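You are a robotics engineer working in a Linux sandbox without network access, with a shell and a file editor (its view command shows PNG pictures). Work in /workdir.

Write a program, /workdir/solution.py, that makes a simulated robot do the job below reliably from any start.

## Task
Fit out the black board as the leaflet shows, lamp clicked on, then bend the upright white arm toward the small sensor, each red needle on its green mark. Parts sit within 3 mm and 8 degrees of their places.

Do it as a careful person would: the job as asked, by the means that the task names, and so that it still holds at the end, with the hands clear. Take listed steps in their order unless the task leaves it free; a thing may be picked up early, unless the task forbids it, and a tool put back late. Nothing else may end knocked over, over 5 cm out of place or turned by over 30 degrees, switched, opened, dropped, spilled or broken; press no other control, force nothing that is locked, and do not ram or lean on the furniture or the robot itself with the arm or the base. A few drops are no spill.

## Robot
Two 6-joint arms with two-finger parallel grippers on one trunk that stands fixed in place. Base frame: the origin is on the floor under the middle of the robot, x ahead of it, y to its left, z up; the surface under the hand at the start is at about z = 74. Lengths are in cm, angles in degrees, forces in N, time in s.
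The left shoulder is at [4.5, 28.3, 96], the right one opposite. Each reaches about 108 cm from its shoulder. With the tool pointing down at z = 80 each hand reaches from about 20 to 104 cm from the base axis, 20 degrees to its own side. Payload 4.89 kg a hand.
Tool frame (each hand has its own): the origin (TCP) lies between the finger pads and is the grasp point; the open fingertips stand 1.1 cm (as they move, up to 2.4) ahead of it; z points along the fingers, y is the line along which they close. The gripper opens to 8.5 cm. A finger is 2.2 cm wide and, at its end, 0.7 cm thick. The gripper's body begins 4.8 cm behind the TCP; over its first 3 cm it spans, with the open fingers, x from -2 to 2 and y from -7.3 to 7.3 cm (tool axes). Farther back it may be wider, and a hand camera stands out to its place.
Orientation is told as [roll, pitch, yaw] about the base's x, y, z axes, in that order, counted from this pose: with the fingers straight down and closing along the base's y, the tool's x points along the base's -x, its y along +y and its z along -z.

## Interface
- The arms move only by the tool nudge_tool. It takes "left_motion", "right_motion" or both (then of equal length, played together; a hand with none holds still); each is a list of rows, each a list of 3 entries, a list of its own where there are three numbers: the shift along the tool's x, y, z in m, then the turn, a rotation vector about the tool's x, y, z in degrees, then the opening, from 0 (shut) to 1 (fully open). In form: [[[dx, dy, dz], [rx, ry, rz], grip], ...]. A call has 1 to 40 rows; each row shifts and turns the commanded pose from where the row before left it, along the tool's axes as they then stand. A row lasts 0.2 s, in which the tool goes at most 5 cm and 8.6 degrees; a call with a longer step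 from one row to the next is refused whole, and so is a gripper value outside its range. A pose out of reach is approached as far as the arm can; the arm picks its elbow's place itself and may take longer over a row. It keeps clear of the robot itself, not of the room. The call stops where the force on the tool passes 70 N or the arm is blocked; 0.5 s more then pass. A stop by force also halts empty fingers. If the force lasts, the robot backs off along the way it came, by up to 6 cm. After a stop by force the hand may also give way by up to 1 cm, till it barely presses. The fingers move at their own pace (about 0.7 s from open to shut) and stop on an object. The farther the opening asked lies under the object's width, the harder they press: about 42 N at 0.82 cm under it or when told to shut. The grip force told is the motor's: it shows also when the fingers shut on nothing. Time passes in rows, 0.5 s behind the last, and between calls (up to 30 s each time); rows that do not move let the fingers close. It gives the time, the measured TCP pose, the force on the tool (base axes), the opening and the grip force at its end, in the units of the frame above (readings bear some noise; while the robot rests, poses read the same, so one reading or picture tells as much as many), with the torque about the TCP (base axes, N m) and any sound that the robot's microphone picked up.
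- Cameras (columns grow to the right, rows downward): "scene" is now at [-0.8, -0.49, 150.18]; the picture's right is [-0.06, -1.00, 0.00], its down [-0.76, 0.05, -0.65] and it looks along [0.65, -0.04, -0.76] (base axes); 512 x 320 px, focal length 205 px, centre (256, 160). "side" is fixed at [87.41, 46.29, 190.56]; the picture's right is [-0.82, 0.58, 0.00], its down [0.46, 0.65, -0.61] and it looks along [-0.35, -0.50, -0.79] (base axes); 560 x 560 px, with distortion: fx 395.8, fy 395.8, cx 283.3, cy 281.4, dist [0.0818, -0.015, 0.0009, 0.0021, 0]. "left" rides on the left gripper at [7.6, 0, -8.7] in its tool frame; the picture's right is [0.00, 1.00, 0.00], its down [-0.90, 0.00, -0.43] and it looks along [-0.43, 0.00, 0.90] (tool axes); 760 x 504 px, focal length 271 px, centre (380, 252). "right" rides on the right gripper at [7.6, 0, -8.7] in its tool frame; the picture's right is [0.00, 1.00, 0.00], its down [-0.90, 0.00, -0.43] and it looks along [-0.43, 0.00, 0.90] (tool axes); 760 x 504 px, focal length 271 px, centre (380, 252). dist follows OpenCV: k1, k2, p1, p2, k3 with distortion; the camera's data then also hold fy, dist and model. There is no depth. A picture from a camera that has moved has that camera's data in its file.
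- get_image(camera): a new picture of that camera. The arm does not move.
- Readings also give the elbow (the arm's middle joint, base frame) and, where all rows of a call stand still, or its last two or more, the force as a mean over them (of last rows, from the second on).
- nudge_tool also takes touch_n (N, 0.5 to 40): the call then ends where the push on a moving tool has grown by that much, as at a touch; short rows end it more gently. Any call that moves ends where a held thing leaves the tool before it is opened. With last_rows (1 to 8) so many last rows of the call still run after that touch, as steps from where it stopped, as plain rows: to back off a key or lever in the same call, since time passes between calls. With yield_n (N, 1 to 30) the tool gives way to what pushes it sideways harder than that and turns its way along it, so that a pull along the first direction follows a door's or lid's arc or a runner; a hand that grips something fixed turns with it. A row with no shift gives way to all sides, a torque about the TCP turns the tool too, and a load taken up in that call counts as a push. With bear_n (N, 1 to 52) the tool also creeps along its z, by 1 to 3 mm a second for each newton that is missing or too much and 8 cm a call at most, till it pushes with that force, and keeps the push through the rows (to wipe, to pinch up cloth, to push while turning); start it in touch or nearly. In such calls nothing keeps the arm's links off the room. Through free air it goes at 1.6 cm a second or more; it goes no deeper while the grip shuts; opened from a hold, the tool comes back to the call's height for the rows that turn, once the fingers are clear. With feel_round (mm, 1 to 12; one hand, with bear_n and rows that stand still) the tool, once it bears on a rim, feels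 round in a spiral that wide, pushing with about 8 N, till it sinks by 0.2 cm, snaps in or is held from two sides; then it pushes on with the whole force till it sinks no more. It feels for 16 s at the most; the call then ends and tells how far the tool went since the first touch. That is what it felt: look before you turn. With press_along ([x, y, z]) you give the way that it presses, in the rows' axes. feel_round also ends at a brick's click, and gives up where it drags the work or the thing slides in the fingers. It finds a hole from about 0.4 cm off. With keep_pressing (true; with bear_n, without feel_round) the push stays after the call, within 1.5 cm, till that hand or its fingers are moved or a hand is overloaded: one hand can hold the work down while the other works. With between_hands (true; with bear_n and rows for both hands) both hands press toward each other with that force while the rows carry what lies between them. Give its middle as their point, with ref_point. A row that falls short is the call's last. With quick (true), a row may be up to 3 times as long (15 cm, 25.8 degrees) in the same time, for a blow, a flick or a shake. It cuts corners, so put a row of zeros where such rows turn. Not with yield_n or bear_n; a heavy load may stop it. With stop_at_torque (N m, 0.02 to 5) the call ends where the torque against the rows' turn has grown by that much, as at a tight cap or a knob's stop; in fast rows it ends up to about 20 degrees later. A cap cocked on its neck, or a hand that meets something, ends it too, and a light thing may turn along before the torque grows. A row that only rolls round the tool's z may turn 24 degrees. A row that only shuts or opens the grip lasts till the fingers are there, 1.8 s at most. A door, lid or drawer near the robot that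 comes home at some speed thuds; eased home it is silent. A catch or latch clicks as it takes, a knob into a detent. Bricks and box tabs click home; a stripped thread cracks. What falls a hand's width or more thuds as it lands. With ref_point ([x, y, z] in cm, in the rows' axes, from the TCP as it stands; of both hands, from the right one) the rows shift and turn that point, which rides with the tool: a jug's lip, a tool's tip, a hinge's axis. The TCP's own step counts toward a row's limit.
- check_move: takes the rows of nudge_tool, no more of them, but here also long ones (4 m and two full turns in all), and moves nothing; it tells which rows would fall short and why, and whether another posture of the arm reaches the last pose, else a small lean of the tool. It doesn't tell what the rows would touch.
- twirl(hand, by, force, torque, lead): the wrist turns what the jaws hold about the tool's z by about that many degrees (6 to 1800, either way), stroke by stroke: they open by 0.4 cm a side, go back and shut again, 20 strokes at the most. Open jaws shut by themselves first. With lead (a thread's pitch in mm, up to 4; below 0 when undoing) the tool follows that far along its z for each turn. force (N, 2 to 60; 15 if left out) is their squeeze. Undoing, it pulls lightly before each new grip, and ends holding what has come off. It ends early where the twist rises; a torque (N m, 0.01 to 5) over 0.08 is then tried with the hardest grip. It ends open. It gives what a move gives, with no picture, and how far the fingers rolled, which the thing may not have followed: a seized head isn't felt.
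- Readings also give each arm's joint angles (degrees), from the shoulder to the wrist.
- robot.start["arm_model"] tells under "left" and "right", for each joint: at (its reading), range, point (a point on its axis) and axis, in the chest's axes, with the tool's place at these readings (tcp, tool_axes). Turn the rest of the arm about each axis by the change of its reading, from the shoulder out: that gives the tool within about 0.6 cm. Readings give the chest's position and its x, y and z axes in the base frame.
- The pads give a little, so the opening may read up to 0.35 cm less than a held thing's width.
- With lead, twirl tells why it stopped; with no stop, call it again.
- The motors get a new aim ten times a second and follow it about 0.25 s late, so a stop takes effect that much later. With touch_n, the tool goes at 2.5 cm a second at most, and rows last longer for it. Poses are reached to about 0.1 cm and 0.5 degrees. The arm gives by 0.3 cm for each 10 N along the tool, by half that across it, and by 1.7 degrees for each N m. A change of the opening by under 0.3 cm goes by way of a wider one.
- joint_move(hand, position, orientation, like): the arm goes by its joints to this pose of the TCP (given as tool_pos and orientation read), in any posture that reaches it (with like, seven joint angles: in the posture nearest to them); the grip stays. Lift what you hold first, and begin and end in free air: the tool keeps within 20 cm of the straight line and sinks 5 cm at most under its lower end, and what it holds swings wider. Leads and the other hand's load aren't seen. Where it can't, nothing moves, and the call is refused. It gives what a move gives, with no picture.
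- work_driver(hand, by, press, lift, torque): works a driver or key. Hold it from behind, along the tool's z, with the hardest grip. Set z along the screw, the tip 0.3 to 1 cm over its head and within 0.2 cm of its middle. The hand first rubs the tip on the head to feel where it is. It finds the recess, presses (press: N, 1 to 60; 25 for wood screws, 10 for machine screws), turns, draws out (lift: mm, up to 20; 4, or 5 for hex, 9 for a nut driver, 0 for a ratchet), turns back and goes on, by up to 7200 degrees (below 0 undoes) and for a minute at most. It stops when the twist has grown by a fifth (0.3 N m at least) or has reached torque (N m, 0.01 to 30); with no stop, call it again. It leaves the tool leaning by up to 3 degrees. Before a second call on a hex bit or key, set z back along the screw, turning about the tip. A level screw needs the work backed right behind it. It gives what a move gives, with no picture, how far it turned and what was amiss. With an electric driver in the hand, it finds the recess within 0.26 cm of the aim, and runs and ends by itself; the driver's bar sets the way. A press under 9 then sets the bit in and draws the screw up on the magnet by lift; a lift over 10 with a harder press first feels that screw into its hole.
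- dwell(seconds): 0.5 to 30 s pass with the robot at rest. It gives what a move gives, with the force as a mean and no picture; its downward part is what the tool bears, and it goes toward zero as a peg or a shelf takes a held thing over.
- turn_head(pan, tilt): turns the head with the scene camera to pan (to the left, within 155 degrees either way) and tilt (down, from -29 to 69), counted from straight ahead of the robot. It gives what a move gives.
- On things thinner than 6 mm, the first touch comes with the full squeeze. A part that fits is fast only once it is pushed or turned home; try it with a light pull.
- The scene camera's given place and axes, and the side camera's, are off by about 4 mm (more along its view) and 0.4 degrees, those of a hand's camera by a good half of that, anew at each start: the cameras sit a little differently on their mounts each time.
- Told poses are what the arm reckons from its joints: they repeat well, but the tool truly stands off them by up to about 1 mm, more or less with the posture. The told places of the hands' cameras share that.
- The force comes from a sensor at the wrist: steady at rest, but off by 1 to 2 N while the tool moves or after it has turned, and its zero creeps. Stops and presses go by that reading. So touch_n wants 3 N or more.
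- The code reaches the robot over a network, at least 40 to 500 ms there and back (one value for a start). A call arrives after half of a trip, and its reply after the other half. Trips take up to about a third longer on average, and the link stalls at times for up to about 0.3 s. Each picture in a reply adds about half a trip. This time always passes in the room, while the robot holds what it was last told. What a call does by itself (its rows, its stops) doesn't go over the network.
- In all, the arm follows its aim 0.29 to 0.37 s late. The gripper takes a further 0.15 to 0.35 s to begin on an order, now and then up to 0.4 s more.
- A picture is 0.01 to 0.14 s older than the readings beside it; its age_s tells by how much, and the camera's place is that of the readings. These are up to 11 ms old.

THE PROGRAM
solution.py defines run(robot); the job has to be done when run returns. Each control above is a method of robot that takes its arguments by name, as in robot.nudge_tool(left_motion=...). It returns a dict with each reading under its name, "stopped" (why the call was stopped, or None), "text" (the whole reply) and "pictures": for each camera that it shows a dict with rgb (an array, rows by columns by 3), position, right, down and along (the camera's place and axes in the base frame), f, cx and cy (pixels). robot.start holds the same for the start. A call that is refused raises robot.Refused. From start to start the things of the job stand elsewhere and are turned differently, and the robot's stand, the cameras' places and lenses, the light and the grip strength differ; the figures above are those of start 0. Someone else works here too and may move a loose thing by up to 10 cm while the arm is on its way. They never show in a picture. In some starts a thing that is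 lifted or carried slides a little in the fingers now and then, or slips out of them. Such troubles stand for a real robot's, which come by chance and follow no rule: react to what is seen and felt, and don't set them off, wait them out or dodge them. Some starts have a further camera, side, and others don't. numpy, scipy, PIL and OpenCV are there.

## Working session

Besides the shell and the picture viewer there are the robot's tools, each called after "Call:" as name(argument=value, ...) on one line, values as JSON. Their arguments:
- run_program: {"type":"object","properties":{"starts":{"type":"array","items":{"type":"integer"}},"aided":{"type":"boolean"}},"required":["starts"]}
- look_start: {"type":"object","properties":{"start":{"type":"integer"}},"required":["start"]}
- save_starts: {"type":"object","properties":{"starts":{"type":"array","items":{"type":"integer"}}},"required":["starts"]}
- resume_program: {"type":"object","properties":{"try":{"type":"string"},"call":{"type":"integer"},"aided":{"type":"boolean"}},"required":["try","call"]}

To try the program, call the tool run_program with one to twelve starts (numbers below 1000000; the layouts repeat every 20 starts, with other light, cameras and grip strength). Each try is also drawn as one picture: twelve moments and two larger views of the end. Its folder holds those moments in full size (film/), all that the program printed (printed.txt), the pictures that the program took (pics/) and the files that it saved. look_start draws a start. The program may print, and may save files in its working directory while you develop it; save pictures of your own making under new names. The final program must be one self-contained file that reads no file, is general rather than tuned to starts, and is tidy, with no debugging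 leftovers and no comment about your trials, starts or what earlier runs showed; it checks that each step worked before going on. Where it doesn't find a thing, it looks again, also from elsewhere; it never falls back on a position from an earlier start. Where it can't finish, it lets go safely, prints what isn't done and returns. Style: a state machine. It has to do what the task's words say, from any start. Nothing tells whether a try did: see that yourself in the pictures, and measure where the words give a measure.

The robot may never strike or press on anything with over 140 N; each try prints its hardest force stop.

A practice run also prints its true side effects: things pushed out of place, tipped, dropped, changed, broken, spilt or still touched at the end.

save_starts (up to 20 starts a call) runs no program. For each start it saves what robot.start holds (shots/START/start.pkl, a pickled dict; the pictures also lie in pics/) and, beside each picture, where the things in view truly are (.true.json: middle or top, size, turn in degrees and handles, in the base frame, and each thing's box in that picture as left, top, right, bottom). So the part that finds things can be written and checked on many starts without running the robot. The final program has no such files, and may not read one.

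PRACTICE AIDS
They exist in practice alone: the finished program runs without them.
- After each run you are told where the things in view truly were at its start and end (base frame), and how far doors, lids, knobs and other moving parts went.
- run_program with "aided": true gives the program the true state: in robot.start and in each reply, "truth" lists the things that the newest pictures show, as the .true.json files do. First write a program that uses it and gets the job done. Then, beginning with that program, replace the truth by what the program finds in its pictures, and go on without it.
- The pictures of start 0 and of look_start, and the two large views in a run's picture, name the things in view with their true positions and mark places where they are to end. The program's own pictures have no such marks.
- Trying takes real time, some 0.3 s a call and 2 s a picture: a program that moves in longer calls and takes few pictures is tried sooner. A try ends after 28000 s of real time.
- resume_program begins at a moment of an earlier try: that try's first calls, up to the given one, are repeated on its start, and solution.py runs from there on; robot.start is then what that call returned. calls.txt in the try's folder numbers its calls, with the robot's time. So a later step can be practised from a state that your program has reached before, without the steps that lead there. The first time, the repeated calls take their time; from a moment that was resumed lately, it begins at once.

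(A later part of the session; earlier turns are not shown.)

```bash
               - 2.0 * ((beyond > 0) & (xs > 0) & (xs < 3)))
    light = picture.grey > 0.6 * np.percentile(picture.grey, 70)
    blue = (picture.rgb[..., 2] - picture.rgb[..., 0]) / (picture.grey + 1)
    table = np.percentile(picture.flat(blue, board, 25, 1), 70)
    white = np.where(light, np.clip((0.45 - blue / table) * 4, -1, 1), -0.3)
    around = board @ shift(22, 12, -BOARD_SIZE[2])
    score, pose = search_plane(picture, white, pattern, around, 32, range(-30, 31, 2), 2)
    return pose if score > 0.4 else None


def find_holes(picture, board, reach):
    """The board's holes that show: their points on the board and their pixels."""
    radii = np.hypot(*plane_grid(0.6, 20))
    pattern = cv2.GaussianBlur(1.0 * (radii < 0.31) - 2.0 * (radii < 0.25), (0, 0), 1.2)
    points, pixels = [], []
    for hole in BOARD_HOLES:
        flat = picture.flat(picture.grey, board @ shift(*hole), 0.6 + reach, 20)
        score, spot = best_match(flat, pattern, 20)
        if score > 0.6 and flat.min() > 0:
            points.append(hole)
            pixels.append(picture.project(place(board, hole + [*spot, 0])))
    return np.reshape(points, (-1, 3)), np.reshape(pixels, (-1, 2))


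def board_in(picture, board, reach=0.4):
    """The board's exact pose as this one picture shows it."""
    points, pixels = find_holes(picture, board, reach)

    def misses(step):
        return picture.project(place(board @ motion(step), points)) - pixels

    step = least_squares(lambda step: np.r_[misses(step).ravel(), 0.5 * step], np.zeros(6),
                         loss="soft_l1", f_scale=0.2).x
    if np.sum(norm(misses(step), axis=1) < 0.7) < 12:
        raise Trouble("the board's holes do not show")
    return board @ motion(step)


def calibrate_camera(pictures, board):
    """The correction of a hand camera's mount, and the board's pose, from the board's holes."""
    holes = [find_holes(picture, board_in(picture, board, 1.0), 0.2) for picture in pictures]

    def unpack(values):
        return motion(values[:6]), board @ motion([*values[6:9], 0, 0, values[9]])

    def misses(values):
        mount, pose = unpack(values)
        rows = [values[:6]]
        for picture, (points, pixels) in zip(pictures, holes):
            picture.pose = picture.told @ mount
            rows.append((picture.project(place(pose, points)) - pixels).ravel())
        return np.concatenate(rows)

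    values = least_squares(misses, np.zeros(10), loss="soft_l1", f_scale=0.5).x
    if np.median(np.abs(misses(values))) > 0.8:
        raise Trouble("the views of the board do not agree")
    return unpack(values)


def outline_edges(picture, part, pose, reach):
    """Points on a part's outlines, the outward normals, the edges seen there and their contrast."""
    found = []
    offsets = np.arange(-reach - 1, reach + 1.1, 0.25)
    for points, weights in part.patches:
        corners = picture.project(place(pose, points))
        order = cv2.convexHull(corners.astype(np.float32), returnPoints=False).ravel()
        order = np.r_[order, order[0]]
        sides = np.diff(corners[order], axis=0)
        run = np.r_[0, np.cumsum(norm(sides, axis=1) + 1e-9)]
        stops = (np.arange(80) + 0.5) / 80 * run[-1]
        spots = np.column_stack([np.interp(stops, run, column) for column in points[order].T])
        normals = (sides / np.diff(run)[:, None])[np.searchsorted(run, stops) - 1, ::-1] * [1, -1]
        pixels = picture.project(place(pose, spots))
        profile = sample(picture.rgb, pixels[:, None] + offsets[:, None] * normals[:, None]) @ weights
        drop = cv2.GaussianBlur(profile[:, :-8] - profile[:, 8:], (9, 1), 2)
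        edges = pixels + offsets[4 + drop.argmax(axis=1), None] * normals
        found.append((spots, normals, edges, drop.max(axis=1)))
    return [np.concatenate(column) for column in zip(*found)]


RESTING = np.array([2, 2, 1e-3, 1e-3, 1e-3, 20])        # play of a part along and about its axes
GRIPPED = np.array([1, 0.2, 1, 0.3, 15, 1])


def fit_part(pictures, part, pose, play, reaches=(0.5, 0.3, 0.15, 0.12)):
    """Draw a part's outlines onto the edges in the pictures: its pose, and the share that fits."""
    step = np.zeros(6)
    if part.round:
        play = play * [1, 1, 1, 1, 1, 1e-4]
    for reach in reaches:
        scales = [picture.scale(pose[:3, 3]) for picture in pictures]
        seen = [outline_edges(picture, part, pose @ motion(step), max(reach * scale, 2))
                for picture, scale in zip(pictures, scales)]
        clear = np.concatenate([contrast > 5 for *_, contrast in seen])

        def misses(step):
            return np.concatenate([
                np.sum((picture.project(place(pose @ motion(step), spots)) - edges) * normals, axis=1)
                / (0.5 + 0.04 * scale)
                for picture, scale, (spots, normals, edges, _) in zip(pictures, scales, seen)])

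        for _ in range(4):
            miss = misses(step)
            slopes = np.column_stack([(misses(step + 0.01 * unit) - miss) / 0.01 for unit in np.eye(6)])
            weighted = slopes.T * clear / (1 + (miss / (6 * reach)) ** 2)
            step -= np.linalg.solve(weighted @ slopes + np.diag(play ** -2.0),
                                    weighted @ miss + step / play ** 2)
    return pose @ motion(step), np.mean(clear & (np.abs(misses(step)) < 1.2))


COMPASS = ring(1, 0, 0)[:, :2]


def extents(pixels):
    """The middle of a set of pixels, and how far it reaches from there in each direction."""
    reach = (pixels @ COMPASS.T).max(axis=-2)
    middle = 2 * reach @ COMPASS / len(COMPASS)
    return middle, reach - middle @ COMPASS.T


def coloured_points(part):
    return np.vstack([points for points, weights in part.patches if weights != PALE])


def blobs(picture, part):
    """The extents of each region, or group of spots, that has a part's colour."""
    mask = picture.coloured(part.hues, part.saturation).astype(np.uint8)
    mask = cv2.morphologyEx(mask, cv2.MORPH_OPEN, np.ones((3, 3)))
    spots = sum(weights != PALE for _, weights in part.patches)
    if spots == 1:
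        mask = cv2.morphologyEx(mask, cv2.MORPH_CLOSE, np.ones((5, 5)))
    outlines = cv2.findContours(mask, cv2.RETR_EXTERNAL, cv2.CHAIN_APPROX_SIMPLE)[0]
    outlines = sorted(outlines, key=cv2.contourArea)[-12:]
    return [extents(np.vstack(group)[:, 0]) for group in itertools.combinations(outlines, spots)]


def floor_under(board, point):
    """The height of the board or the table, whichever is under a point."""
    on_board = np.all(np.abs(place(inv(board), point)[:2]) < BOARD_SIZE[:2] / 2)
    return board[2, 3] - (0 if on_board else BOARD_SIZE[2])


def find_upright(picture, part, board):
    """The pose of a part that stands upright on the table or on the board, or None."""
    points = coloured_points(part)
    middle = (points.min(axis=0) + points.max(axis=0)) / 2
    found = []
    for pixel, reach in blobs(picture, part):
        for floor in (board[2, 3], board[2, 3] - BOARD_SIZE[2]):
            centre = picture.point_at_height(pixel, floor + part.size[2] / 2 + middle[2]) - middle
            if floor_under(board, centre) != floor or picture.scale(centre) < 4.5:
                continue
            poses = [shift(*centre) @ turn(Z, yaw) for yaw in range(0, 180, 6)]
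            misfit = [np.abs(extents(picture.project(place(pose, points)))[1] - reach).mean()
                      for pose in poses]
            if min(misfit) < 0.25 * reach.mean():
                found.append(fit_part([picture], part, poses[np.argmin(misfit)], RESTING))
    pose, share = max(found, key=lambda item: item[1], default=(None, 0))
    return pose if share > 0.75 else None


def centre_dial(picture, dial, radius):
    """A dial's pose, moved in its plane onto the black face in the picture."""
    radii = np.hypot(*plane_grid(radius + 0.15, 20))
    flat = picture.flat(picture.rgb.min(axis=2), dial, radius + 2, 20)
    score, spot = best_match(flat, np.clip((radii - radius) * 10, -1, 1), 20)
    if score < 0.45:
        raise Trouble("a dial does not show")
    return dial @ shift(*spot, 0)


def pointer_angle(picture, dial, radius, weights):
    """The angle of the red needle or of the green mark: the middle between its two sides."""
    angles = np.arange(-60, 150, 0.25)
    rays = np.c_[np.cos(np.radians(angles)), np.sin(np.radians(angles)), 0 * angles]
    points = np.linspace(0.72, 0.92, 8)[:, None, None] * radius * rays
    colour = (sample(picture.rgb, picture.project(place(dial, points))) @ weights).mean(axis=0)
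    colour -= np.median(colour)
    if colour.max() < 8:
        raise Trouble("a needle or its mark does not show")
    strong = angles[(colour > 0.4 * colour.max()) & (np.abs(angles - angles[colour.argmax()]) < 18)]
    return (strong[0] + strong[-1]) / 2


E
cat > c_robot.py <<'E'
# ---------------------------------------------------------------- the room and the robot

FULL_OPEN = 8.5
CAMERA = shift(7.6, 0, -8.7) @ turn(Y, -25.6) @ turn(Z, 90)     # in the tool's frame
TRAVEL_MARGIN = 0.6


def fingertip(opening):
    """How far the fingertips, which swing on links, stand ahead of the TCP."""
    return np.sqrt(5.7 ** 2 - (opening / 2 - 0.55) ** 2) - 3.23


def hand_balls(opening):
    """Balls (x, y, z, radius, margin included) round the hand, in the tool's frame."""
    tip = fingertip(opening)
    balls = [(0, 0, -6.8, 2.3), (0, 0, -11, 5), (0, 0, -15, 5.5), (0, 0, -19, 5.5),
             (8.2, 0, -10, 3.2), (5, 0, -11.5, 2.5)]
    for side in (-1, 1):
        for back, radius in ((0.35, 0.35), (1.2, 0.5), (2.2, 0.65), (3.4, 0.9)):
            balls += [(edge * (1.1 - radius), side * (opening / 2 + radius), tip - back, radius + 0.2)
                      for edge in (-1, 0, 1)]
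        balls += [(0, side * (opening / 2 + 1.4), tip - 5.2, 1.9),
                  (0, side * 2.7, -6.8, 2.4), (0, side * 5.2, -6, 2.7), (0, side * 3.5, -10, 3.5)]
    return np.array(balls)


def part_balls(part, pose):
    """Balls at the corners, edges and faces of a part."""
    points = lattice(*[(-1, 0, 1)] * 3) * (np.array(part.size) / 2 - 0.5)
    return np.c_[place(pose, points), np.full(len(points), 0.6)]


class Room:
    """What is known of the things on the table."""

    def __init__(self):
        self.board = None
        self.leaflet = None                 # in the board's frame
        self.parts = {}
        self.angles = [0.0] * len(JOINTS)

    def boxes(self, without=None, angles=None):
        """Poses and sizes of the boxes round everything but the given part."""
        boxes = [(self.board @ shift(0, 0, -BOARD_SIZE[2] - 10), (200, 300, 20)),
                 (self.board @ shift(0, 0, -BOARD_SIZE[2] / 2), BOARD_SIZE)]
        boxes += [(self.board @ shift(*middle), size) for middle, size in FITTINGS]
        boxes += [(pose, part.size) for part, pose in self.parts.items() if part is not without]
        for index, joint in enumerate(JOINTS):
            link = link_pose(self.board, angles or self.angles, index)
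            boxes += [(link @ shift(*middle), size) for middle, size in joint.boxes]
        if self.leaflet is not None:
            ridge = self.board @ self.leaflet @ turn(Y, LEAFLET_LEAN) @ shift(0, 0, LEAFLET_SLANT)
            boxes += [(ridge @ turn(Y, fold) @ shift(0, 0, -LEAFLET_SLANT / 2),
                       (1.5, LEAFLET_WIDTH + 3, LEAFLET_SLANT + 1)) for fold in (0, -2 * LEAFLET_LEAN)]
        return tuple(np.array(column, float) for column in zip(*boxes))


def gaps(centres, radii, boxes):
    """The distance from each ball to the nearest box."""
    poses, sizes = boxes
    local = (centres.reshape(1, -1, 3) - poses[:, None, :3, 3]) @ poses[:, :3, :3]
    beyond = np.abs(local) - sizes[:, None] / 2
    distance = norm(np.maximum(beyond, 0), axis=2) + np.minimum(beyond.max(axis=2), 0)
    return distance.min(axis=0).reshape(centres.shape[:-1]) - radii


class Skeleton:
    """The shape of one of the robot's arms, elbow up, for any pose of its tool."""

    def __init__(self, model, chest):
        base, shoulder, _, elbow, wrist, knuckle, flange = np.array(model["point"])
        across = np.array(model["axis"][1])
        self.base = base + chest
        self.offsets = [(point - base) @ across for point in (shoulder, elbow, knuckle)]
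        self.upper = norm(np.cross(elbow - shoulder, across))
        self.fore = norm(wrist - elbow)
        self.neck = abs((flange - knuckle) @ model["axis"][5])
        self.hand = (model["tcp"] - knuckle) @ model["tool_axes"][2]

    def balls(self, tools):
        """For each pose: centres of balls round the arm, their radii, and whether it is in reach."""
        pointing = tools[:, :3, 2]
        head = tools[:, :3, 3] - self.hand * pointing - self.base
        swing = (np.arctan2(head[:, 1], head[:, 0])
                 - np.arcsin(self.offsets[2] / np.maximum(norm(head[:, :2], axis=1), 15)))
        out = np.c_[np.cos(swing), np.sin(swing), 0 * swing]
        across = np.cross(Z, out)
        neck = np.cross(pointing, across)
        square = norm(neck, axis=1)
        neck /= square[:, None] + 1e-9
        knuckle = head - self.neck * neck
        ahead, up = np.sum(knuckle * out, axis=1), knuckle[:, 2]
        span = np.hypot(ahead, up)
        slope = np.arctan2(up, ahead) + np.arccos(np.clip(
            (span ** 2 + self.upper ** 2 - self.fore ** 2) / (2 * span * self.upper), -1, 1))
        elbow = self.upper * (np.cos(slope)[:, None] * out + np.sin(slope)[:, None] * Z)
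        upper_side, fore_side, hand_side = (offset * across for offset in self.offsets)
        wrist = knuckle - hand_side + fore_side
        links = ((upper_side, elbow + upper_side, 4, 8.0), (elbow + fore_side, wrist, 8, 6.5),
                 (1.15 * wrist - 0.15 * knuckle, knuckle, 4, 7.0), (knuckle - neck, head, 3, 7.0))
        centres = np.concatenate([np.linspace(a, b, count, axis=1) for a, b, count, _ in links], axis=1)
        radii = np.concatenate([[radius] * count for *_, count, radius in links])
        unwound = np.sum(-neck * tools[:, :3, 0], axis=1) > np.cos(np.radians(168))
        in_reach = (unwound & (square > 0.4) & (ahead > 15) & (span > 24)
                    & (span < self.upper + self.fore - 1.0))
        return centres + self.base, radii, in_reach


class Link:
    """The connection to the robot, with its newest readings."""

    def __init__(self, robot):
        self.robot = robot
        self.readings = dict(robot.start)
        self.heard = ""

    def call(self, control, **arguments):
        try:
            reply = getattr(self.robot, control)(**arguments)
        except self.robot.Refused as refusal:
            raise Trouble(f"{control} was refused: {refusal}") from refusal
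        self.readings.update(reply)
        self.heard += str(reply.get("heard") or "")
        return reply

    def picture(self, camera, mount=np.eye(4)):
        return Picture(self.call("get_image", camera=camera)["pictures"][camera], mount)


class Hand:
    """One of the robot's arms with its gripper and camera."""

    def __init__(self, link, room, side):
        self.link, self.room, self.side = link, room, side
        self.skeleton = Skeleton(link.readings["arm_model"][side], link.readings["chest position"])
        self.outward = np.sign(self.skeleton.base[1])
        self.rest = shift(*self.skeleton.base) @ shift(44, 16 * self.outward, 8) @ DOWN
        self.opening = min(self.width, FULL_OPEN)
        self.mount = np.eye(4)
        self.board = None                   # as this arm's joints and camera reckon it
        self.part = None                    # the part in the fingers
        self.held = None                    # and its pose in the tool's frame

    @property
    def pose(self):
        pose = shift(*self.link.readings[f"{self.side}_tool_pos"])
        angles = self.link.readings[f"{self.side}_orientation"]
        pose[:3, :3] = Rotation.from_euler("xyz", angles, degrees=True).as_matrix()
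        return pose @ DOWN

    @property
    def width(self):
        return self.link.readings[f"{self.side}_width"]

    @property
    def force(self):
        return np.array(self.link.readings[f"{self.side}_force"])

    def picture(self):
        return self.link.picture(self.side, self.mount)

    def play(self, steps, **options):
        """Run steps of the tool; tells why they were stopped, or None."""
        rows = [[(step[:3] / 100).tolist(), step[3:].tolist(), self.opening / FULL_OPEN] for step in steps]
        for first in range(0, len(rows), 40):
            reply = self.link.call("nudge_tool", **{f"{self.side}_motion": rows[first:first + 40]}, **options)
            if reply["stopped"]:
                return reply["stopped"]
        return None

    def stand(self, rows, **options):
        return self.play(np.zeros((rows, 6)), **options)

    def grip(self, opening):
        self.opening = min(opening, FULL_OPEN)
        self.stand(1)

    def feel_along(self, way, pace=3.5, **options):
        """Go straight from pose to pose and settle; tells why it was stopped, or None."""
        poses = [self.pose]
        for goal in way:
            poses += line(poses[-1], goal, pace, 8)
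        return self.play([*map(step_between, poses, poses[1:]), np.zeros(6)], **options)

    def follow(self, way, pace=3.5, **options):
        stopped = self.feel_along(way, pace, **options)
        if stopped or not near(self.pose, way[-1], 1.0, 5):
            raise Trouble(f"the {self.side} hand fell short: {stopped or 'out of reach'}")

    def home_in(self, goal, within):
        """Correct the pose until the spot between the fingertips is this near to its goal."""
        tips = shift(0, 0, 3)
        for _ in range(5):
            if near(self.pose @ tips, goal @ tips, within, 0.3 + 5 * within):
                break
            self.follow([goal], 1.0)

    def gaps(self, tools, balls, boxes):
        """The gap of each ball of hand and arm (columns) at each pose of the tool (rows)."""
        tools = np.array(tools)
        centres, radii, in_reach = self.skeleton.balls(tools)
        own = balls[:, :3] @ tools[:, :3, :3].transpose(0, 2, 1) + tools[:, None, :3, 3]
        found = gaps(np.hstack([own, centres]), np.r_[balls[:, 3], radii], boxes)
        return np.where(in_reach[:, None], found, -np.inf)

    def fits(self, tools, opening, boxes, margin=0.0):
        return self.gaps(tools, hand_balls(opening), boxes).min() >= margin

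    def route(self, goal):
        """Poses that lead to the goal clear of all that is known, or None."""
        start, boxes = self.pose, self.room.boxes(without=self.part)
        balls = hand_balls(self.width)
        if self.part:
            balls = np.vstack([balls, part_balls(self.part, self.held)])
        ends = np.minimum(self.gaps([start, goal], balls, boxes) - 0.1, TRAVEL_MARGIN)
        if ends[1].min() < -0.3:
            return None

        def free(a, b):
            poses = np.array(line(a, b, 1.0, 5))
            away = [norm(poses[:, :3, 3] - end[:3, 3], axis=1)[:, None] for end in (start, goal)]
            needed = np.minimum(ends[0] + 0.1 * away[0], ends[1] + 0.1 * away[1])
            return np.all(self.gaps(poses, balls, boxes) >= np.minimum(needed, 2 * TRAVEL_MARGIN))

        for stops in self.detours(start, goal):
            way = [start, *stops, goal]
            if (not stops or np.all(self.gaps(stops, balls, boxes) >= ends.min(axis=0))) and all(map(free, way, way[1:])):
                return way[1:]
        return None

    def detours(self, start, goal):
        """Lists of poses to pass through, from none to ever wider ways round."""
        yield []
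        ahead = turn(Z, heading(goal[:3, 3] - self.skeleton.base)) @ DOWN
        for rise in (0, 2, 4, 8):
            top = max(start[2, 3], goal[2, 3]) + rise
            first, last = raised(start, top - start[2, 3]), raised(goal, top - goal[2, 3])
            yield [first, last]
            yield [first, moved_to(ahead, (first[:3, 3] + last[:3, 3]) / 2), last]
        chance = np.random.default_rng(0)
        for spread in np.linspace(4, 25, 500):
            stops = []
            for share in np.sort(chance.random(chance.integers(1, 4))):
                spot = start[:3, 3] + share * (goal[:3, 3] - start[:3, 3])
                spot += spread * chance.uniform([-1.2, -1, -0.1], [0.6, 1, 1])
                stops.append(moved_to((start, ahead, goal)[int(2 * share + chance.random())], spot))
            yield [backed(start, spread / 2 * chance.random()), *stops,
                   backed(goal, spread / 2 * chance.random())]

    def travel(self, goal):
        way = self.route(goal)
        if way is None:
            raise Trouble(f"the {self.side} hand has no free way")
        self.follow(way, 2.5 if self.part else 3.5)


def in_view(tool, points):
    """Whether a hand camera shows these points clear of its own fingers."""
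    seen = place(inv(tool @ CAMERA), points)
    return np.all((np.abs(seen[:, 0]) < 1.2 * seen[:, 2])
                  & (seen[:, 1] < 0.12 * seen[:, 2]) & (seen[:, 1] > -0.85 * seen[:, 2]))


def vantages(points, yaws, slopes, distances):
    """Poses of the tool from which its camera looks down at the points by these slopes."""
    middle = shift(*np.mean(points, axis=0))
    for yaw, distance, slope, aside in itertools.product(yaws, distances, slopes, (5, 15, 25)):
        sight = middle @ turn(Z, yaw) @ turn(Y, slope - 90) @ DOWN
        tool = backed(sight, distance) @ turn(Y, -aside) @ turn(Z, 90) @ inv(CAMERA)
        if in_view(tool, points):
            yield tool


E
cat > d_job.py <<'E'
# ---------------------------------------------------------------- choosing a grasp

STAND_OFF = 5.0         # from where the hand looks at a part to where it grips
HOVER = 0.7             # from a part's foot to the rim of its seat while it is lined up


@dataclass
class Transfer:
    """How a part is to be taken, and where to."""
    hand: Hand
    grasp: np.ndarray       # the tool's pose in the part's frame
    width: float
    opening: float
    goal: np.ndarray        # the part's pose in the board's frame
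    final: bool             # into its seat, or just to a better place to take it from


def grasps(part, tilts):
    """Poses of the tool in an upright part's frame, with the width gripped, the best first."""
    yaws = [range(0, 360, 20)] if part.round else [(0, 180), (90, 270)]
    highest = part.size[2] - (2.0 if part.round else 0.75)
    for tilt, foot, group in itertools.product(tilts, (part.free_foot, highest), yaws):
        width = part.size[0 if group[0] else 1]
        pads = foot - part.size[2] / 2 + np.cos(np.radians(tilt)) + 1.1 * abs(np.sin(np.radians(tilt)))
        for aside in (0,) if part.round or group[0] else (0, -0.8, 0.8):
            yield width, [backed(turn(Z, yaw) @ shift(aside, 0, pads) @ turn(Y, tilt) @ DOWN,
                                 fingertip(width) - 1.0) for yaw in group]


def twins(part, pose):
    """The poses in which a part looks the same."""
    return [pose @ turn(Z, yaw) for yaw in range(0, 360, 20 if part.round else 180)]


def awkwardness(tool):
    """Low where the hand's camera is on the robot's side and the wrist is little wound."""
    return abs(heading(-tool[:3, 0])) ** 2


def plan_transfer(hands, room, part, source, goals, tilts, final):
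    """The best transfer of a part to one of the goals, or None."""
    boxes = room.boxes(without=part)

    def usable(hand, tool, width, opening):
        return (hand.fits([tool, backed(tool, 2)], opening, boxes) and hand.fits([tool], width, boxes)
                and hand.fits([backed(tool, STAND_OFF), raised(tool, 4)], opening, boxes, TRAVEL_MARGIN))

    for width, choices in grasps(part, tilts):
        for slack in (2.4, 1.2):
            found = []
            for hand, grasp in itertools.product(hands, choices):
                if not usable(hand, source @ grasp, width, width + slack):
                    continue
                for goal in sorted(goals, key=lambda goal: awkwardness(goal @ grasp)):
                    if usable(hand, room.board @ goal @ grasp, width, width + 1.0):
                        cost = (awkwardness(source @ grasp) + awkwardness(goal @ grasp)
                                + 1000 * norm(source[:3, 3] - hand.skeleton.base))
                        found.append((cost, Transfer(hand, grasp, width, width + slack, goal, final)))
                        break
            if found:
                return min(found, key=lambda item: item[0])[1]
    return None


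def free_spots(room, part):
    """Upright poses on the bare board, in its frame, with room for the fingers all round."""
    boxes = tuple(column[2:] for column in room.boxes(without=part))
    spots = lattice(np.arange(-7.0, 8), np.arange(-2.0, 13), [part.size[2] / 2])
    spots = spots[gaps(place(room.board, spots * [1, 1, 0]), part.size[0] / 2 + 2.0, boxes) > 0]
    spots = sorted(spots, key=lambda spot: norm(spot[:2] - [-3, 2]))
    return [shift(*spot) @ turn(Z, yaw) for spot in spots[:25:4] for yaw in range(0, 360, 45)]


# ---------------------------------------------------------------- the job

class State(Enum):
    SURVEY = auto()
    CALIBRATE = auto()
    NEXT_STEP = auto()
    SEARCH = auto()
    APPROACH = auto()
    GRASP = auto()
    CARRY = auto()
    ALIGN = auto()
    INSERT = auto()
    SET_DOWN = auto()
    RELEASE = auto()
    CHECK_PART = auto()
    READ_DIAL = auto()
    BEND = auto()
    INSPECT = auto()
    RECOVER = auto()
    GIVE_UP = auto()
    DONE = auto()


class Job:
    """The state machine. Each state is the method of its name and returns the next state."""

    TRIES = 12              # for each part and each joint
    TROUBLES = 15           # in all
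    ON_MARK = 1.8           # degrees

    def __init__(self, robot):
        self.link = Link(robot)
        self.room = Room()
        self.hands = [Hand(self.link, self.room, side) for side in ("right", "left")]
        self.hand = self.hands[0]
        self.done = {}                      # parts with their poses on the board, joints with their angles
        self.tries = dict.fromkeys(PARTS + JOINTS, 0)
        self.troubles = 0
        self.marks = {}
        self.part = self.joint = self.transfer = None
        self.misses = 0

    def run(self):
        state = State.SURVEY
        while state is not State.DONE:
            try:
                state = getattr(self, state.name.lower())()
            except Trouble as trouble:
                print(f"{state.name}: {trouble}")
                self.troubles += 1
                state = State.RECOVER if self.troubles < self.TROUBLES else State.GIVE_UP

    # ------------------------------------------------------------ shared moves

    def use(self, hand):
        """Make this the working hand; the other one goes to rest first."""
        if hand is not self.hand:
            self.park()
            self.hand = hand

    def park(self):
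        if not near(self.hand.pose, self.hand.rest, 2, 5):
            self.hand.travel(self.hand.rest)

    def look_from(self, tools, hands=None):
        """A picture from the first of these poses that a hand can get to, or None."""
        tools, boxes = list(tools), self.room.boxes()
        for hand in hands or sorted(self.hands, key=lambda hand: hand is not self.hand):
            for tool in tools:
                if hand.fits([tool], hand.width, boxes, TRAVEL_MARGIN) and hand.route(tool):
                    self.use(hand)
                    hand.travel(tool)
                    return hand.picture()
        return None

    def note_parts(self, picture):
        """Note where the loose parts stand that the picture shows; returns those parts."""
        poses = {part: find_upright(picture, part, self.hand.board) for part in PARTS if part not in self.done}
        seen = {part: pose for part, pose in poses.items() if pose is not None}
        self.room.parts.update(seen)
        return seen

    def spent(self, step):
        self.tries[step] += 1
        return self.tries[step] > self.TRIES

    # ------------------------------------------------------------ getting to know the table

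    def survey(self):
        """Find the board with the head's camera, clear the view, and find the leaflet."""
        around = shift(65, 0, TABLE_HEIGHT + BOARD_SIZE[2])
        for gaze in (None, (0, 50), (20, 50), (-20, 50)):
            if gaze:
                self.link.call("turn_head", pan=gaze[0], tilt=gaze[1])
            board = find_board(self.link.picture("scene"), around, 40, range(-40, 41, 2), 2)
            if board is None:
                continue
            self.room.board = board
            for hand in self.hands:
                self.use(hand)
            self.park()
            picture = self.link.picture("scene")
            board = find_board(picture, board, 4, np.arange(-4, 4.1, 0.5), 4)
            leaflet = None if board is None else find_leaflet(picture, board)
            if leaflet is not None:
                self.room.board, self.room.leaflet = board, inv(board) @ leaflet
                break
        if self.room.board is None:
            raise Trouble("the board does not show")
        return State.CALIBRATE

    def calibrate(self):
        """Look at the board from several sides with each hand, to learn how its camera sits."""
        for hand in reversed(self.hands):
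            if hand.board is not None:
                continue
            self.use(hand)
            hand.grip(FULL_OPEN)
            pictures = []
            for height, yaw, pitch in ((20, 0, 0), (10, -70, 0), (10, 0, -25), (10, 70, 0)):
                spots = lattice((-3, -7, -11, -15), 5 * hand.outward + np.array([0, 4, -4]), [height])
                picture = self.look_from([self.room.board @ shift(*spot) @ turn(Z, yaw) @ turn(Y, pitch) @ DOWN
                                          for spot in spots], [hand])
                if picture is not None:
                    pictures.append(picture)
            board = find_board(pictures[0], self.room.board, 4, np.arange(-4, 4.1, 0.5), 6) if pictures[2:] else None
            if board is None:
                raise Trouble(f"the {hand.side} camera does not show the board")
            hand.mount, hand.board = calibrate_camera(pictures, board)
            self.room.board = hand.board
            for picture in pictures:
                self.note_parts(picture)
        return State.NEXT_STEP

    def next_step(self):
        self.part = next((part for part in PARTS if part not in self.done), None)
        self.joint = next((joint for joint in JOINTS if joint not in self.done), None)
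        if self.part:
            return State.APPROACH if self.part in self.room.parts else State.SEARCH
        return State.READ_DIAL if self.joint else State.INSPECT

    # ------------------------------------------------------------ fitting a part

    def search(self):
        """Look for the part where it was last seen, then all round the board."""
        last = self.room.parts.get(self.part, self.hand.pose)[:3, 3]
        spots = place(self.room.board, lattice((-12, 6, 24), (-32, 0, 32), [0]))
        for spot in [np.r_[last[:2], self.room.board[2, 3]], *sorted(spots, key=lambda spot: norm(spot - last))]:
            hands = sorted(self.hands, key=lambda hand: norm(hand.skeleton.base - spot))
            picture = self.look_from(vantages([spot], (0, 50, -50), (70, 55), (28,)), hands)
            if picture is not None and self.part in self.note_parts(picture):
                return State.APPROACH
        print(f"The {self.part.name} is nowhere to be seen.")
        return State.GIVE_UP

    def approach(self):
        """Choose hand and grasp, go over the part, and see that it is still there."""
        part, source = self.part, self.room.parts[self.part]
        if self.spent(part):
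            return State.GIVE_UP
        self.transfer = (
            plan_transfer(self.hands, self.room, part, source, twins(part, part.seat), (0,), True)
            or plan_transfer(self.hands, self.room, part, source, free_spots(self.room, part),
                             (0, -15, 15, -30, 30, -45, 45), False))
        if self.transfer is None:
            print(f"No hand can take the {part.name} where it is.")
            return State.SEARCH
        self.use(self.transfer.hand)
        self.hand.grip(self.transfer.opening)
        self.hand.travel(backed(source @ self.transfer.grasp, STAND_OFF))
        if part not in self.note_parts(self.hand.picture()):
            return State.SEARCH
        seen = self.room.parts[part]
        seen = moved_to(source, seen[:3, 3]) if part.round else min(twins(part, seen), key=lambda twin: norm(twin - source))
        self.room.parts[part] = seen
        clear = self.hand.fits([seen @ self.transfer.grasp], self.transfer.opening, self.room.boxes(without=part), -0.1)
        return State.GRASP if clear and near(seen, source, 1.0, 10) else State.APPROACH

    def grasp(self):
        hand, part, source = self.hand, self.part, self.room.parts[self.part]
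        tool = source @ self.transfer.grasp
        hand.follow([backed(tool, STAND_OFF - 1), tool], 0.5, touch_n=6)
        hand.home_in(tool, 0.1)
        hand.grip(0)
        if abs(hand.width - self.transfer.width) > 0.4:
            raise Trouble(f"the fingers missed the {part.name}")
        hand.part, hand.held = part, inv(hand.pose) @ source
        hand.picture()
        hand.follow([raised(hand.pose, 3.0)], 1.0)
        self.misses = 0
        return State.CARRY

    def hover_pose(self, board):
        """Where the tool holds the part just over its goal."""
        entry = self.part.entry if self.transfer.final else 0
        goal = self.transfer.goal
        if self.part is SENSOR and self.transfer.final:
            goal = self.done[NEST] @ inv(NEST.seat) @ goal
        return board @ raised(goal, entry + HOVER) @ inv(self.hand.held)

    def carry(self):
        self.hand.travel(raised(self.hover_pose(self.hand.board), 0.5))
        return State.ALIGN

    def align(self):
        """See the part in the fingers and the board in one picture, and line them up."""
        hand = self.hand
        picture = hand.picture()
        if abs(hand.width - self.transfer.width) > 0.5:
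            raise Trouble(f"the {self.part.name} has slipped")
        pose, share = fit_part([picture], self.part, hand.pose @ hand.held, RESTING)
        hand.held = inv(hand.pose) @ pose
        self.hover = self.hover_pose(board_in(picture, hand.board))
        hand.home_in(self.hover, 0.03 if self.transfer.final else 0.2)
        return State.INSERT if self.transfer.final else State.SET_DOWN

    def insert(self):
        """Lower the part into its seat and push it home."""
        hand, part = self.hand, self.part
        home = raised(self.hover, -part.entry - HOVER)
        self.link.heard = ""

        def proud():
            return hand.pose[2, 3] - home[2, 3]

        hand.feel_along([raised(hand.pose, -proud() - 0.4)], 0.2, touch_n=5)
        if proud() > 0.25:
            hand.stand(2, bear_n=30 if part.snaps else 10, feel_round=2)
        if proud() < 0.25:
            return State.RELEASE
        self.misses += 1
        if self.misses > 4:
            raise Trouble(f"the {part.name} does not go in")
        hand.follow([raised(hand.pose, self.hover[2, 3] + 0.3 - hand.pose[2, 3])], 0.5)
        return State.ALIGN

    def set_down(self):
        self.hand.feel_along([raised(self.hand.pose, -HOVER - 1.0)], 0.2, touch_n=4)
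        return State.RELEASE

    def release(self):
        hand = self.hand
        self.room.parts[self.part] = hand.pose @ hand.held
        hand.grip(hand.width + 1.0)
        hand.part = None
        hand.follow([backed(hand.pose, STAND_OFF)], 1.5)
        return State.CHECK_PART if self.transfer.final else State.APPROACH

    def seated(self, picture, part):
        """The part's pose on the board, if the picture shows it in its seat, else None."""
        board = board_in(picture, self.hand.board)
        pose, share = fit_part([picture], part, board @ part.seat, RESTING, (0.25, 0.15, 0.12))
        pose = inv(board) @ pose
        return pose if share > 0.5 and near(pose, part.seat, 0.25, 5) else None

    def check_part(self):
        pose = self.seated(self.hand.picture(), self.part)
        if pose is None:
            print(f"The {self.part.name} is not in its seat.")
            return State.SEARCH
        self.done[self.part] = pose
        self.room.parts[self.part] = self.room.board @ pose
        return State.NEXT_STEP

    # ------------------------------------------------------------ bending the teaching arm

    def measure_joint(self, joint):
        """Read a joint's dial, note its angle, and return how far it is from its mark."""
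        index, angles = JOINTS.index(joint), self.room.angles
        shown = range(index, min(index + 2, len(JOINTS))) if index else [index]
        rims = np.vstack([place(dial_pose(self.room.board, angles, i), ring(JOINTS[i].radius + 0.5, 0, 0))
                          for i in shown])
        yaw = heading(self.room.board[:3, 0]) + angles[0] + np.array([0, -15, 15, -30])
        slopes = (25, 35, 45) if index else (50, 40)
        picture = self.look_from(vantages(rims, yaw, slopes, (17, 20, 24, 28)), self.hands)
        if picture is None:
            raise Trouble(f"no camera gets in front of the {joint.name}'s dial")
        dial = dial_pose(self.hand.board, angles, index)
        if index:
            dial = centre_dial(picture, dial, joint.radius)
        needle = pointer_angle(picture, dial @ shift(0, 0, 0.1), joint.radius, RED)
        if joint not in self.marks:
            self.marks[joint] = pointer_angle(picture, dial, joint.radius, GREEN)
        angles[index] = needle
        if len(shown) > 1:
            expected = dial_pose(self.hand.board, angles, index + 1)
            seen = centre_dial(picture, expected, JOINTS[index + 1].radius)
            angles[index] = heading(place(inv(dial), seen[:3, 3]))
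        return self.marks[joint] - angles[index]

    def read_dial(self):
        if abs(self.measure_joint(self.joint)) < self.ON_MARK:
            self.done[self.joint] = self.marks[self.joint]
            return State.NEXT_STEP
        return State.GIVE_UP if self.spent(self.joint) else State.BEND

    def bend(self):
        """Take the joint's link and lead it round the joint's axis to the mark."""
        joint, index, angles = self.joint, JOINTS.index(self.joint), self.room.angles
        count = int(abs(self.marks[joint] - angles[index]) / 3) + 2
        sweep = [[*angles[:index], angle, *angles[index + 1:]]
                 for angle in np.linspace(angles[index], self.marks[joint], count)]
        rooms = [self.room.boxes(angles=stage) for stage in sweep]
        opening = joint.width + 3.4
        for hand, hold in itertools.product(self.hands, joint.holds):
            arc = [link_pose(hand.board, stage, index) @ hold for stage in sweep]
            if all(hand.fits([tool, backed(tool, 3), backed(tool, 7)], opening, boxes)
                   for tool, boxes in zip(arc, rooms)):
                break
        else:
            raise Trouble(f"no hand can lead the {joint.name}")
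        self.use(hand)
        hand.grip(opening)
        hand.travel(backed(arc[0], 7))
        hand.follow(arc[:1], 0.5, touch_n=8)
        hand.home_in(arc[0], 0.1)
        hand.grip(0)
        if abs(hand.width - joint.width) > 0.5:
            raise Trouble(f"the fingers missed the {joint.name}'s link")
        hand.follow(arc[1:], touch_n=40)
        self.room.angles = sweep[-1]
        hand.grip(opening)
        hand.follow([backed(arc[-1], 7)], 1.5)
        return State.READ_DIAL

    # ------------------------------------------------------------ ending

    def inspect(self):
        """Look over all the work once more; what is not right is taken up again."""
        for joint in JOINTS[:-1]:
            if abs(self.measure_joint(joint)) > self.ON_MARK + 0.7:
                del self.done[joint]
                return State.NEXT_STEP
        self.park()
        print("The board is fitted out and each needle is on its mark.")
        return State.DONE

    def let_go(self):
        """Set down what the working hand holds, open it and draw it back."""
        hand = self.hand
        if hand.part:
            if hand.width > 1.0:
                hand.feel_along([raised(hand.pose, -15)], 0.4, touch_n=4)
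            self.room.parts[hand.part] = hand.pose @ hand.held
            hand.part = None
        hand.grip(max(hand.opening, hand.width + 1.5))
        hand.feel_along([backed(hand.pose, STAND_OFF)], 0.5, touch_n=10)

    def recover(self):
        if any(hand.board is None for hand in self.hands):
            return State.SURVEY
        self.let_go()
        return State.SEARCH if self.part else State.NEXT_STEP

    def give_up(self):
        try:
            if self.room.board is not None:
                self.let_go()
                self.park()
        except Trouble as trouble:
            print(f"GIVE_UP: {trouble}")
        print("Not done:", ", ".join(step.name for step in PARTS + JOINTS if step not in self.done))
        return State.DONE


def run(robot):
    Job(robot).run()
E
cat > z_dev.py <<'E'


# ---- dev wrapper
import time as _time, pickle as _pickle
_LOG=open('log.txt','w')
np.set_printoptions(suppress=True,precision=2,linewidth=250)
def _log(*a): print(*a,file=_LOG,flush=True)
def _p(T): return 'None' if T is None else '%s yaw %.1f lean %.1f'%(T[:3,3],heading(T[:3,0]),lean(T))
_call=Link.call; _N=[0,0]; _REC=[]; _JOB=[]
def _c(self,control,**a):
    r=_call(self,control,**a); _N[0]+=1
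    s='left' if 'left_motion' in a else 'right'
    if control=='nudge_tool':
        _log('  #%d'%_N[0],s[0],len(a[s+'_motion']),{k:v for k,v in a.items() if 'motion' not in k} or '',r[s+'_tool_pos'],r[s+'_orientation'],'F',r[s+'_force'],'w',r[s+'_width'],(r['stopped'] or '')[11:75],r.get('heard') or '')
    elif control=='get_image':
        _N[1]+=1; j=_JOB[0]
        _log('  #%d PIC %d'%(_N[0],_N[1]),a['camera'],[(t['name'].split()[-1],t['now']) if 'now' in t else (t['name'].split()[-1],t['centre'],t['yaw'],t['tilt']) for t in r.get('truth',[]) if ('now' in t and not j.part and j.joint) or (j.part and j.part.name.replace('battery','pack')==t['name'].split()[-1])] or '')
        _REC.append(dict(n=_N[1],call=_N[0],cam=a['camera'],state=j._state,part=j.part and j.part.name,joint=j.joint and j.joint.name,mount=j.hand.mount,board=j.hand.board,rboard=j.room.board,tool=j.hand.pose,held=j.hand.held,width=j.hand.width,truth=r.get('truth'),angles=list(j.room.angles)))
        _pickle.dump(_REC,open('rec.pkl','wb'))
    return r
Link.call=_c
def _wrap(name):
    f=getattr(Job,name)
    def g(self):
        _JOB[:]=[self]; self._state=name; t=_time.process_time()
        _log(name.upper(),self.part.name if self.part else self.joint.name if self.joint else '')
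        try: return f(self)
        except Trouble as e: _log('!! TROUBLE',e); raise
        finally:
            if _time.process_time()-t>3: _log('   cpu %.1f'%(_time.process_time()-t))
    setattr(Job,name,g)
for _s in State:
    if _s is not State.DONE: _wrap(_s.name.lower())
def _trace(name,fmt):
    f=globals()[name]
    def g(*a,**k):
        r=f(*a,**k); m=fmt(r,*a)
        if m: _log('     ',name,m)
        return r
    globals()[name]=g
_trace('fit_part',lambda r,pics,part,*a:_JOB[0].part is part and '%s %s share %.2f'%(part.name,_p(r[0]),r[1]))
_trace('search_plane',lambda r,*a:'%.2f %s'%(r[0],_p(r[1])))
_trace('calibrate_camera',lambda r,*a:'%s %s'%(step_between(np.eye(4),r[0]),_p(r[1])))
_trace('pointer_angle',lambda r,*a:'%.1f'%r)
_trace('centre_dial',lambda r,p,d,*a:'%s'%step_between(d,r)[:2])
_trace('plan_transfer',lambda r,*a:'None' if r is None else '%s grasp %s open %.1f goal %s final %s'%(r.hand.side,_p(r.grasp@DOWN),r.opening,_p(r.goal),r.final))
E
cd /workdir/dev; cat > build.sh <<'E'
#!/bin/bash
cd /workdir/dev; cat src/[a-y]_*.py > core.py
if [ "$1" = final ]; then cp core.py ../solution.py; else cat core.py src/z_dev.py $1 > ../solution.py; fi
python3 -m py_compile ../solution.py
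E
chmod +x build.sh; ./build.sh
cat > t1.py <<'E'
from core import *
import pickle,time,u
np.set_printoptions(suppress=True,precision=1,linewidth=250)
N={'battery':'battery pack','nest':'sensor nest','sensor':'small target sensor','lamp':'warning lamp'}
import core
sp=core.search_plane; sc=[]
def f(*a): r=sp(*a); sc.append(round(float(r[0]),2)); return r
core.search_plane=f
for s in range(20):
    st=pickle.load(open(f'../shots/{s}/start.pkl','rb')); T=u.truth(s); sc.clear()
    B=shift(*(np.array(T['teaching arm shoulder']['pivot'])+[-5.5,10.5,-9]))
    p=Picture(st['pictures']['scene']); t=time.time()
    b=find_board(p,shift(65,0,75.5),40,range(-40,41,2),2); b=find_board(p,b,4,np.arange(-4,4.1,.5),4)
    l=find_leaflet(p,b); o=[step_between(B,b)[[0,1,5]]]
    if 'leaflet' in T and l is not None:
        L=shift(*T['leaflet']['centre'])@turn(Z,T['leaflet']['yaw']+90)@shift(-9.65,0,0); o.append(step_between(L,B@inv(b)@l)[[0,1,5]])
    for c in('left','right'):
        p=Picture(st['pictures'][c]); h=find_board(p,b,4,np.arange(-4,4.1,.5),6); o+=['|',h if h is None else step_between(B,h)[[0,1,5]]]
        for part in PARTS:
            q=find_upright(p,part,B); t=T[N[part.name]]
            if q is not None: o.append('%s %.1f/%.0f'%(part.name[0],norm(q[:3,3]-t['centre']),0 if part.round else (heading(q[:3,0])-t['yaw']+90)%180-90))
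    print(s,sc,*o)
E
time python3 t1.py
```

```text
0 [0.79, 0.78, 0.86, 0.64, 0.49] [0.4 0.5 1. ] [ 0.9 -0.  -1. ] | [0.1 0.4 0.5] n 0.1/-0 s 0.2/-1 | None b 0.2/-0 l 0.2/0
1 [0.8, 0.78, 0.91, 0.75, 0.78] [-0.1 -0.8  0.5] [-0.1 -0.7  0. ] | [-0.1  0.5  0. ] n 0.1/0 s 0.2/0 | [-0.5 -0.1  0. ] b 0.1/-1 l 0.2/0
2 [0.77, 0.75, 0.51, 0.44, 0.77] [-1.4 -0.7  0.5] [ 0.9 -0.   1. ] | None s 0.2/-0 | [-0.1  0.4  0. ] b 0.3/-1 n 0.8/-0 s 0.8/-0 l 0.4/0
3 [0.72, 0.71, 0.79, 0.67, 0.65] [ 0.9 -0.  -0.5] | [-0.2  0.3  0. ] b 0.1/0 n 0.1/-0 l 0.1/0 | [-0.4 -0.2  0. ] b 0.3/0 n 0.2/0 l 0.1/0
4 [0.83, 0.82, 0.81, 0.75, 0.89] [-1.2 -0.3  0.5] [ 0.2  0.5 -0. ] | [-0.2  0.7  0. ] n 0.3/0 s 0.3/-0 | [ 0.2 -0.3  0. ] b 0.4/-0 n 0.4/1 s 0.3/-1 l 0.3/0
5 [0.83, 0.81, 0.84, 0.74, 0.85] [-0.1 -0.6  0. ] [ 0.5  0.3 -0. ] | [0.5 0.5 0.5] b 0.5/0 n 0.4/-0 s 0.2/-0 | [-0.3 -0.3  0. ] b 0.2/-0 n 0.4/1 l 0.3/0
6 [0.82, 0.8, 0.83, 0.65, 0.8] [-0.3 -0.2  0. ] | [-0.2  1.   0. ] n 0.2/-0 l 0.2/0 | [-0.6 -0.3  0. ] b 0.5/0 n 0.5/-1 l 0.5/0
7 [0.84, 0.82, 0.79, 0.8, 0.68] [-0.9  0.5  0. ] [ 0.6  0.2 -0. ] | [0.1 0.5 0. ] n 0.3/0 s 0.3/0 | [-0.2  0.1  0.5] l 0.2/0
8 [0.82, 0.8, 0.52, 0.68, 0.75] [-0.8  0.6  0. ] [ 0.3 -1.2 -1. ] | [0.2 0.6 0.5] n 0.2/1 s 0.2/0 | [ 0.1 -0.2  0.5] b 0.3/0
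9 [0.8, 0.78, 0.83, 0.74, 0.45] [ 0.6  0.2 -0.5] [ 0.2  1.2 -0. ] | [0.1 0.2 0. ] n 0.3/0 s 0.3/0 l 0.2/0 | None b 0.3/-0 l 0.5/0
10 [0.71, 0.69, 0.9, 0.7, 0.63] [0.8 0.7 0. ] | [-0.2  0.6  0.5] b 0.3/0 n 0.1/0 l 0.1/0 | [0.1 0.1 1. ] b 0.5/1 n 0.6/1 l 0.3/0
11 [0.81, 0.79, 0.88, 0.7, 0.78] [-0.2 -0.2  0. ] [ 0.1 -0.2 -1. ] | [-0.1  0.4  0. ] s 0.3/-0 | [-0.2 -0.5  0. ] b 0.1/-0 l 0.2/0
12 [0.82, 0.81, 0.83, 0.68, 0.71] [-0.8 -0.4  0. ] [ 0.5  0.7 -0. ] | [0.1 0.5 0. ] s 0.1/0 | [-0.3  0.1  0. ] b 0.6/-1 l 0.5/0
13 [0.8, 0.79, 0.88, 0.72, 0.85] [ 0.2  0.4 -0.5] | [0.1 1.1 0. ] b 0.2/-1 n 0.4/0 | [-0.2 -0.3  0. ] n 0.3/-1 l 0.0/0
14 [0.81, 0.8, 0.74, 0.82, 0.56] [-1.  -0.9  0. ] | [-0.2 -0.   0. ] b 0.4/-1 n 0.2/0 s 0.3/-0 l 0.5/0 | [-0. -1.  0.] b 0.2/-1 l 0.0/0
15 [0.75, 0.74, 0.87, 0.75, 0.79] [ 0.4  0.3 -0.5] [0.6 0.5 0. ] | [0.3 0.  0. ] n 0.3/-0 s 0.3/-1 l 0.6/0 | [ 0.2 -0.7  0. ] b 0.5/0 l 0.3/0
16 [0.83, 0.82, 0.66, 0.84, 0.64] [ 0.   0.1 -0.5] [ 0.7  1.8 -1. ] | [-0.2  0.5  0. ] n 0.3/-0 s 0.4/-0 | [ 0.  -0.4  0. ] b 0.2/0
17 [0.84, 0.82, 0.84, 0.84, 0.86] [-0.  -0.1  0. ] [0.5 0.8 0. ] | [0. 0. 0.] n 0.3/-0 l 0.5/0 | [ 0.1 -0.   0. ] b 0.2/0 l 0.3/0
18 [0.79, 0.77, 0.86, 0.71, 0.78] [-0.9 -0.6 -1.5] | [-0.1  0.6  0. ] b 0.3/1 n 0.2/-1 l 0.3/0 | [-0.2 -0.8  0. ] b 0.7/-0 l 0.1/0
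19 [0.79, 0.77, 0.85, 0.68, 0.74] [ 0.5 -0.1  0. ] [ 0.4 -0.2  0. ] | [0.2 0.  0.5] | [ 0.  -0.5  0. ] b 0.2/0 s 0.3/0 l 0.1/0
real	0m11.789s
user	0m11.504s
sys	0m0.351s
```

Call:
run_program(starts=[0,13], aided=true)

```text
start 0: the program ran to its end; ended at 344 s after 176 calls; force stops 0; side effects: none; picture: runs/007_start0/film.png
truly, at the start (base frame, cm): battery pack middle [56.4, -38.9, 75.5], turned 43.0 degrees; sensor nest middle [73.0, 13.1, 75.2], turned 112.0 degrees; small target sensor middle [68.9, 25.9, 75.1], turned 94.0 degrees; warning lamp middle [75.8, -30.5, 76.1], turned 166.0 degrees; teaching arm elbow middle [64.0, -13.8, 100.2], turned to -0.0 degrees (shut -15.0, open 90.0); teaching arm wrist middle [64.0, -13.8, 108.7], turned to -0.0 degrees (shut -15.0, open 90.0); teaching arm shoulder middle [63.9, -13.8, 89.5], turned to 0.0 degrees (shut -15.0, open 60.0); teaching arm turret middle [63.8, -13.8, 82.2], turned to 0.0 degrees (shut -30.0, open 60.0); leaflet middle [90.5, 16.0, 87.3], turned -83.0 degrees
truly, at the end (base frame, cm): battery pack middle [51.7, -10.7, 77.0], turned 90.0 degrees; sensor nest middle [52.1, 6.9, 76.7], turned 90.0 degrees; small target sensor middle [52.1, 6.9, 78.4], turned -90.0 degrees; warning lamp middle [66.0, 10.5, 78.6], turned 164.0 degrees; large setting master middle [43.1, 60.2, 75.8], turned -90.0 degrees; blue tray middle [68.3, 68.7, 75.4], turned -90.0 degrees; vacuum manifold middle [46.5, -85.3, 74.6], turned -90.0 degrees
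truly, parts that move: teaching arm elbow turns from -15 (shut) to 90 (open) degrees: -0 at the start, -0 to 60.4 on the way, 60.4 at the end; teaching arm wrist turns from -15 (shut) to 90 (open) degrees: -0 at the start, -0 to 44.5 on the way, 44.5 at the end; teaching arm shoulder turns from -15 (shut) to 60 (open) degrees: 0 at the start, -0.5 to 44.7 on the way, 43.5 at the end; teaching arm turret turns from -30 (shut) to 60 (open) degrees: 0 at the start, -0.1 to 30.9 on the way, 30.5 at the end
GRASP: the fingers missed the battery
The board is fitted out and each needle is on its mark.

start 13: the program ran to its end; ended at 465 s after 222 calls; force stops 0; side effects: none; picture: runs/007_start13/film.png
truly, at the start (base frame, cm): battery pack middle [81.4, -1.2, 75.5], turned -5.0 degrees; sensor nest middle [45.7, 26.8, 75.2], turned -164.0 degrees; small target sensor middle [69.3, 43.9, 75.1], turned 29.0 degrees; warning lamp middle [48.6, -6.6, 76.1], turned -21.0 degrees; teaching arm wrist middle [69.0, 1.2, 108.7], turned to -0.0 degrees (shut -15.0, open 90.0); teaching arm elbow middle [69.0, 1.2, 100.2], turned to -0.0 degrees (shut -15.0, open 90.0); teaching arm shoulder middle [68.9, 1.2, 89.5], turned to 0.0 degrees (shut -15.0, open 60.0); teaching arm turret middle [68.9, 1.2, 82.2], turned to 0.0 degrees (shut -30.0, open 60.0); large setting master middle [48.1, 75.2, 75.8], turned -90.0 degrees
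truly, at the end (base frame, cm): battery pack middle [56.7, 4.2, 77.0], turned -90.0 degrees; sensor nest middle [57.1, 21.8, 76.7], turned -90.0 degrees; small target sensor middle [57.2, 21.8, 78.4], turned 90.0 degrees; warning lamp middle [71.0, 25.5, 78.6], turned -21.0 degrees; vacuum manifold middle [51.5, -70.3, 74.6], turned -90.0 degrees; large setting master middle [48.1, 75.2, 75.8], turned -90.0 degrees; wrist adapter middle [51.5, -79.8, 77.5], turned -90.0 degrees; teaching arm wrist middle [59.2, 17.6, 88.1], turned to 43.3 degrees (shut -15.0, open 90.0)
truly, parts that move: teaching arm wrist turns from -15 (shut) to 90 (open) degrees: -0 at the start, -0 to 43.3 on the way, 43.3 at the end; teaching arm elbow turns from -15 (shut) to 90 (open) degrees: -0 at the start, -0 to 63 on the way, 60.4 at the end; teaching arm shoulder turns from -15 (shut) to 60 (open) degrees: 0 at the start, 0 to 43.9 on the way, 43.7 at the end; teaching arm turret turns from -30 (shut) to 60 (open) degrees: 0 at the start, 0 to 31.2 on the way, 31 at the end
The board is fitted out and each needle is on its mark.
```

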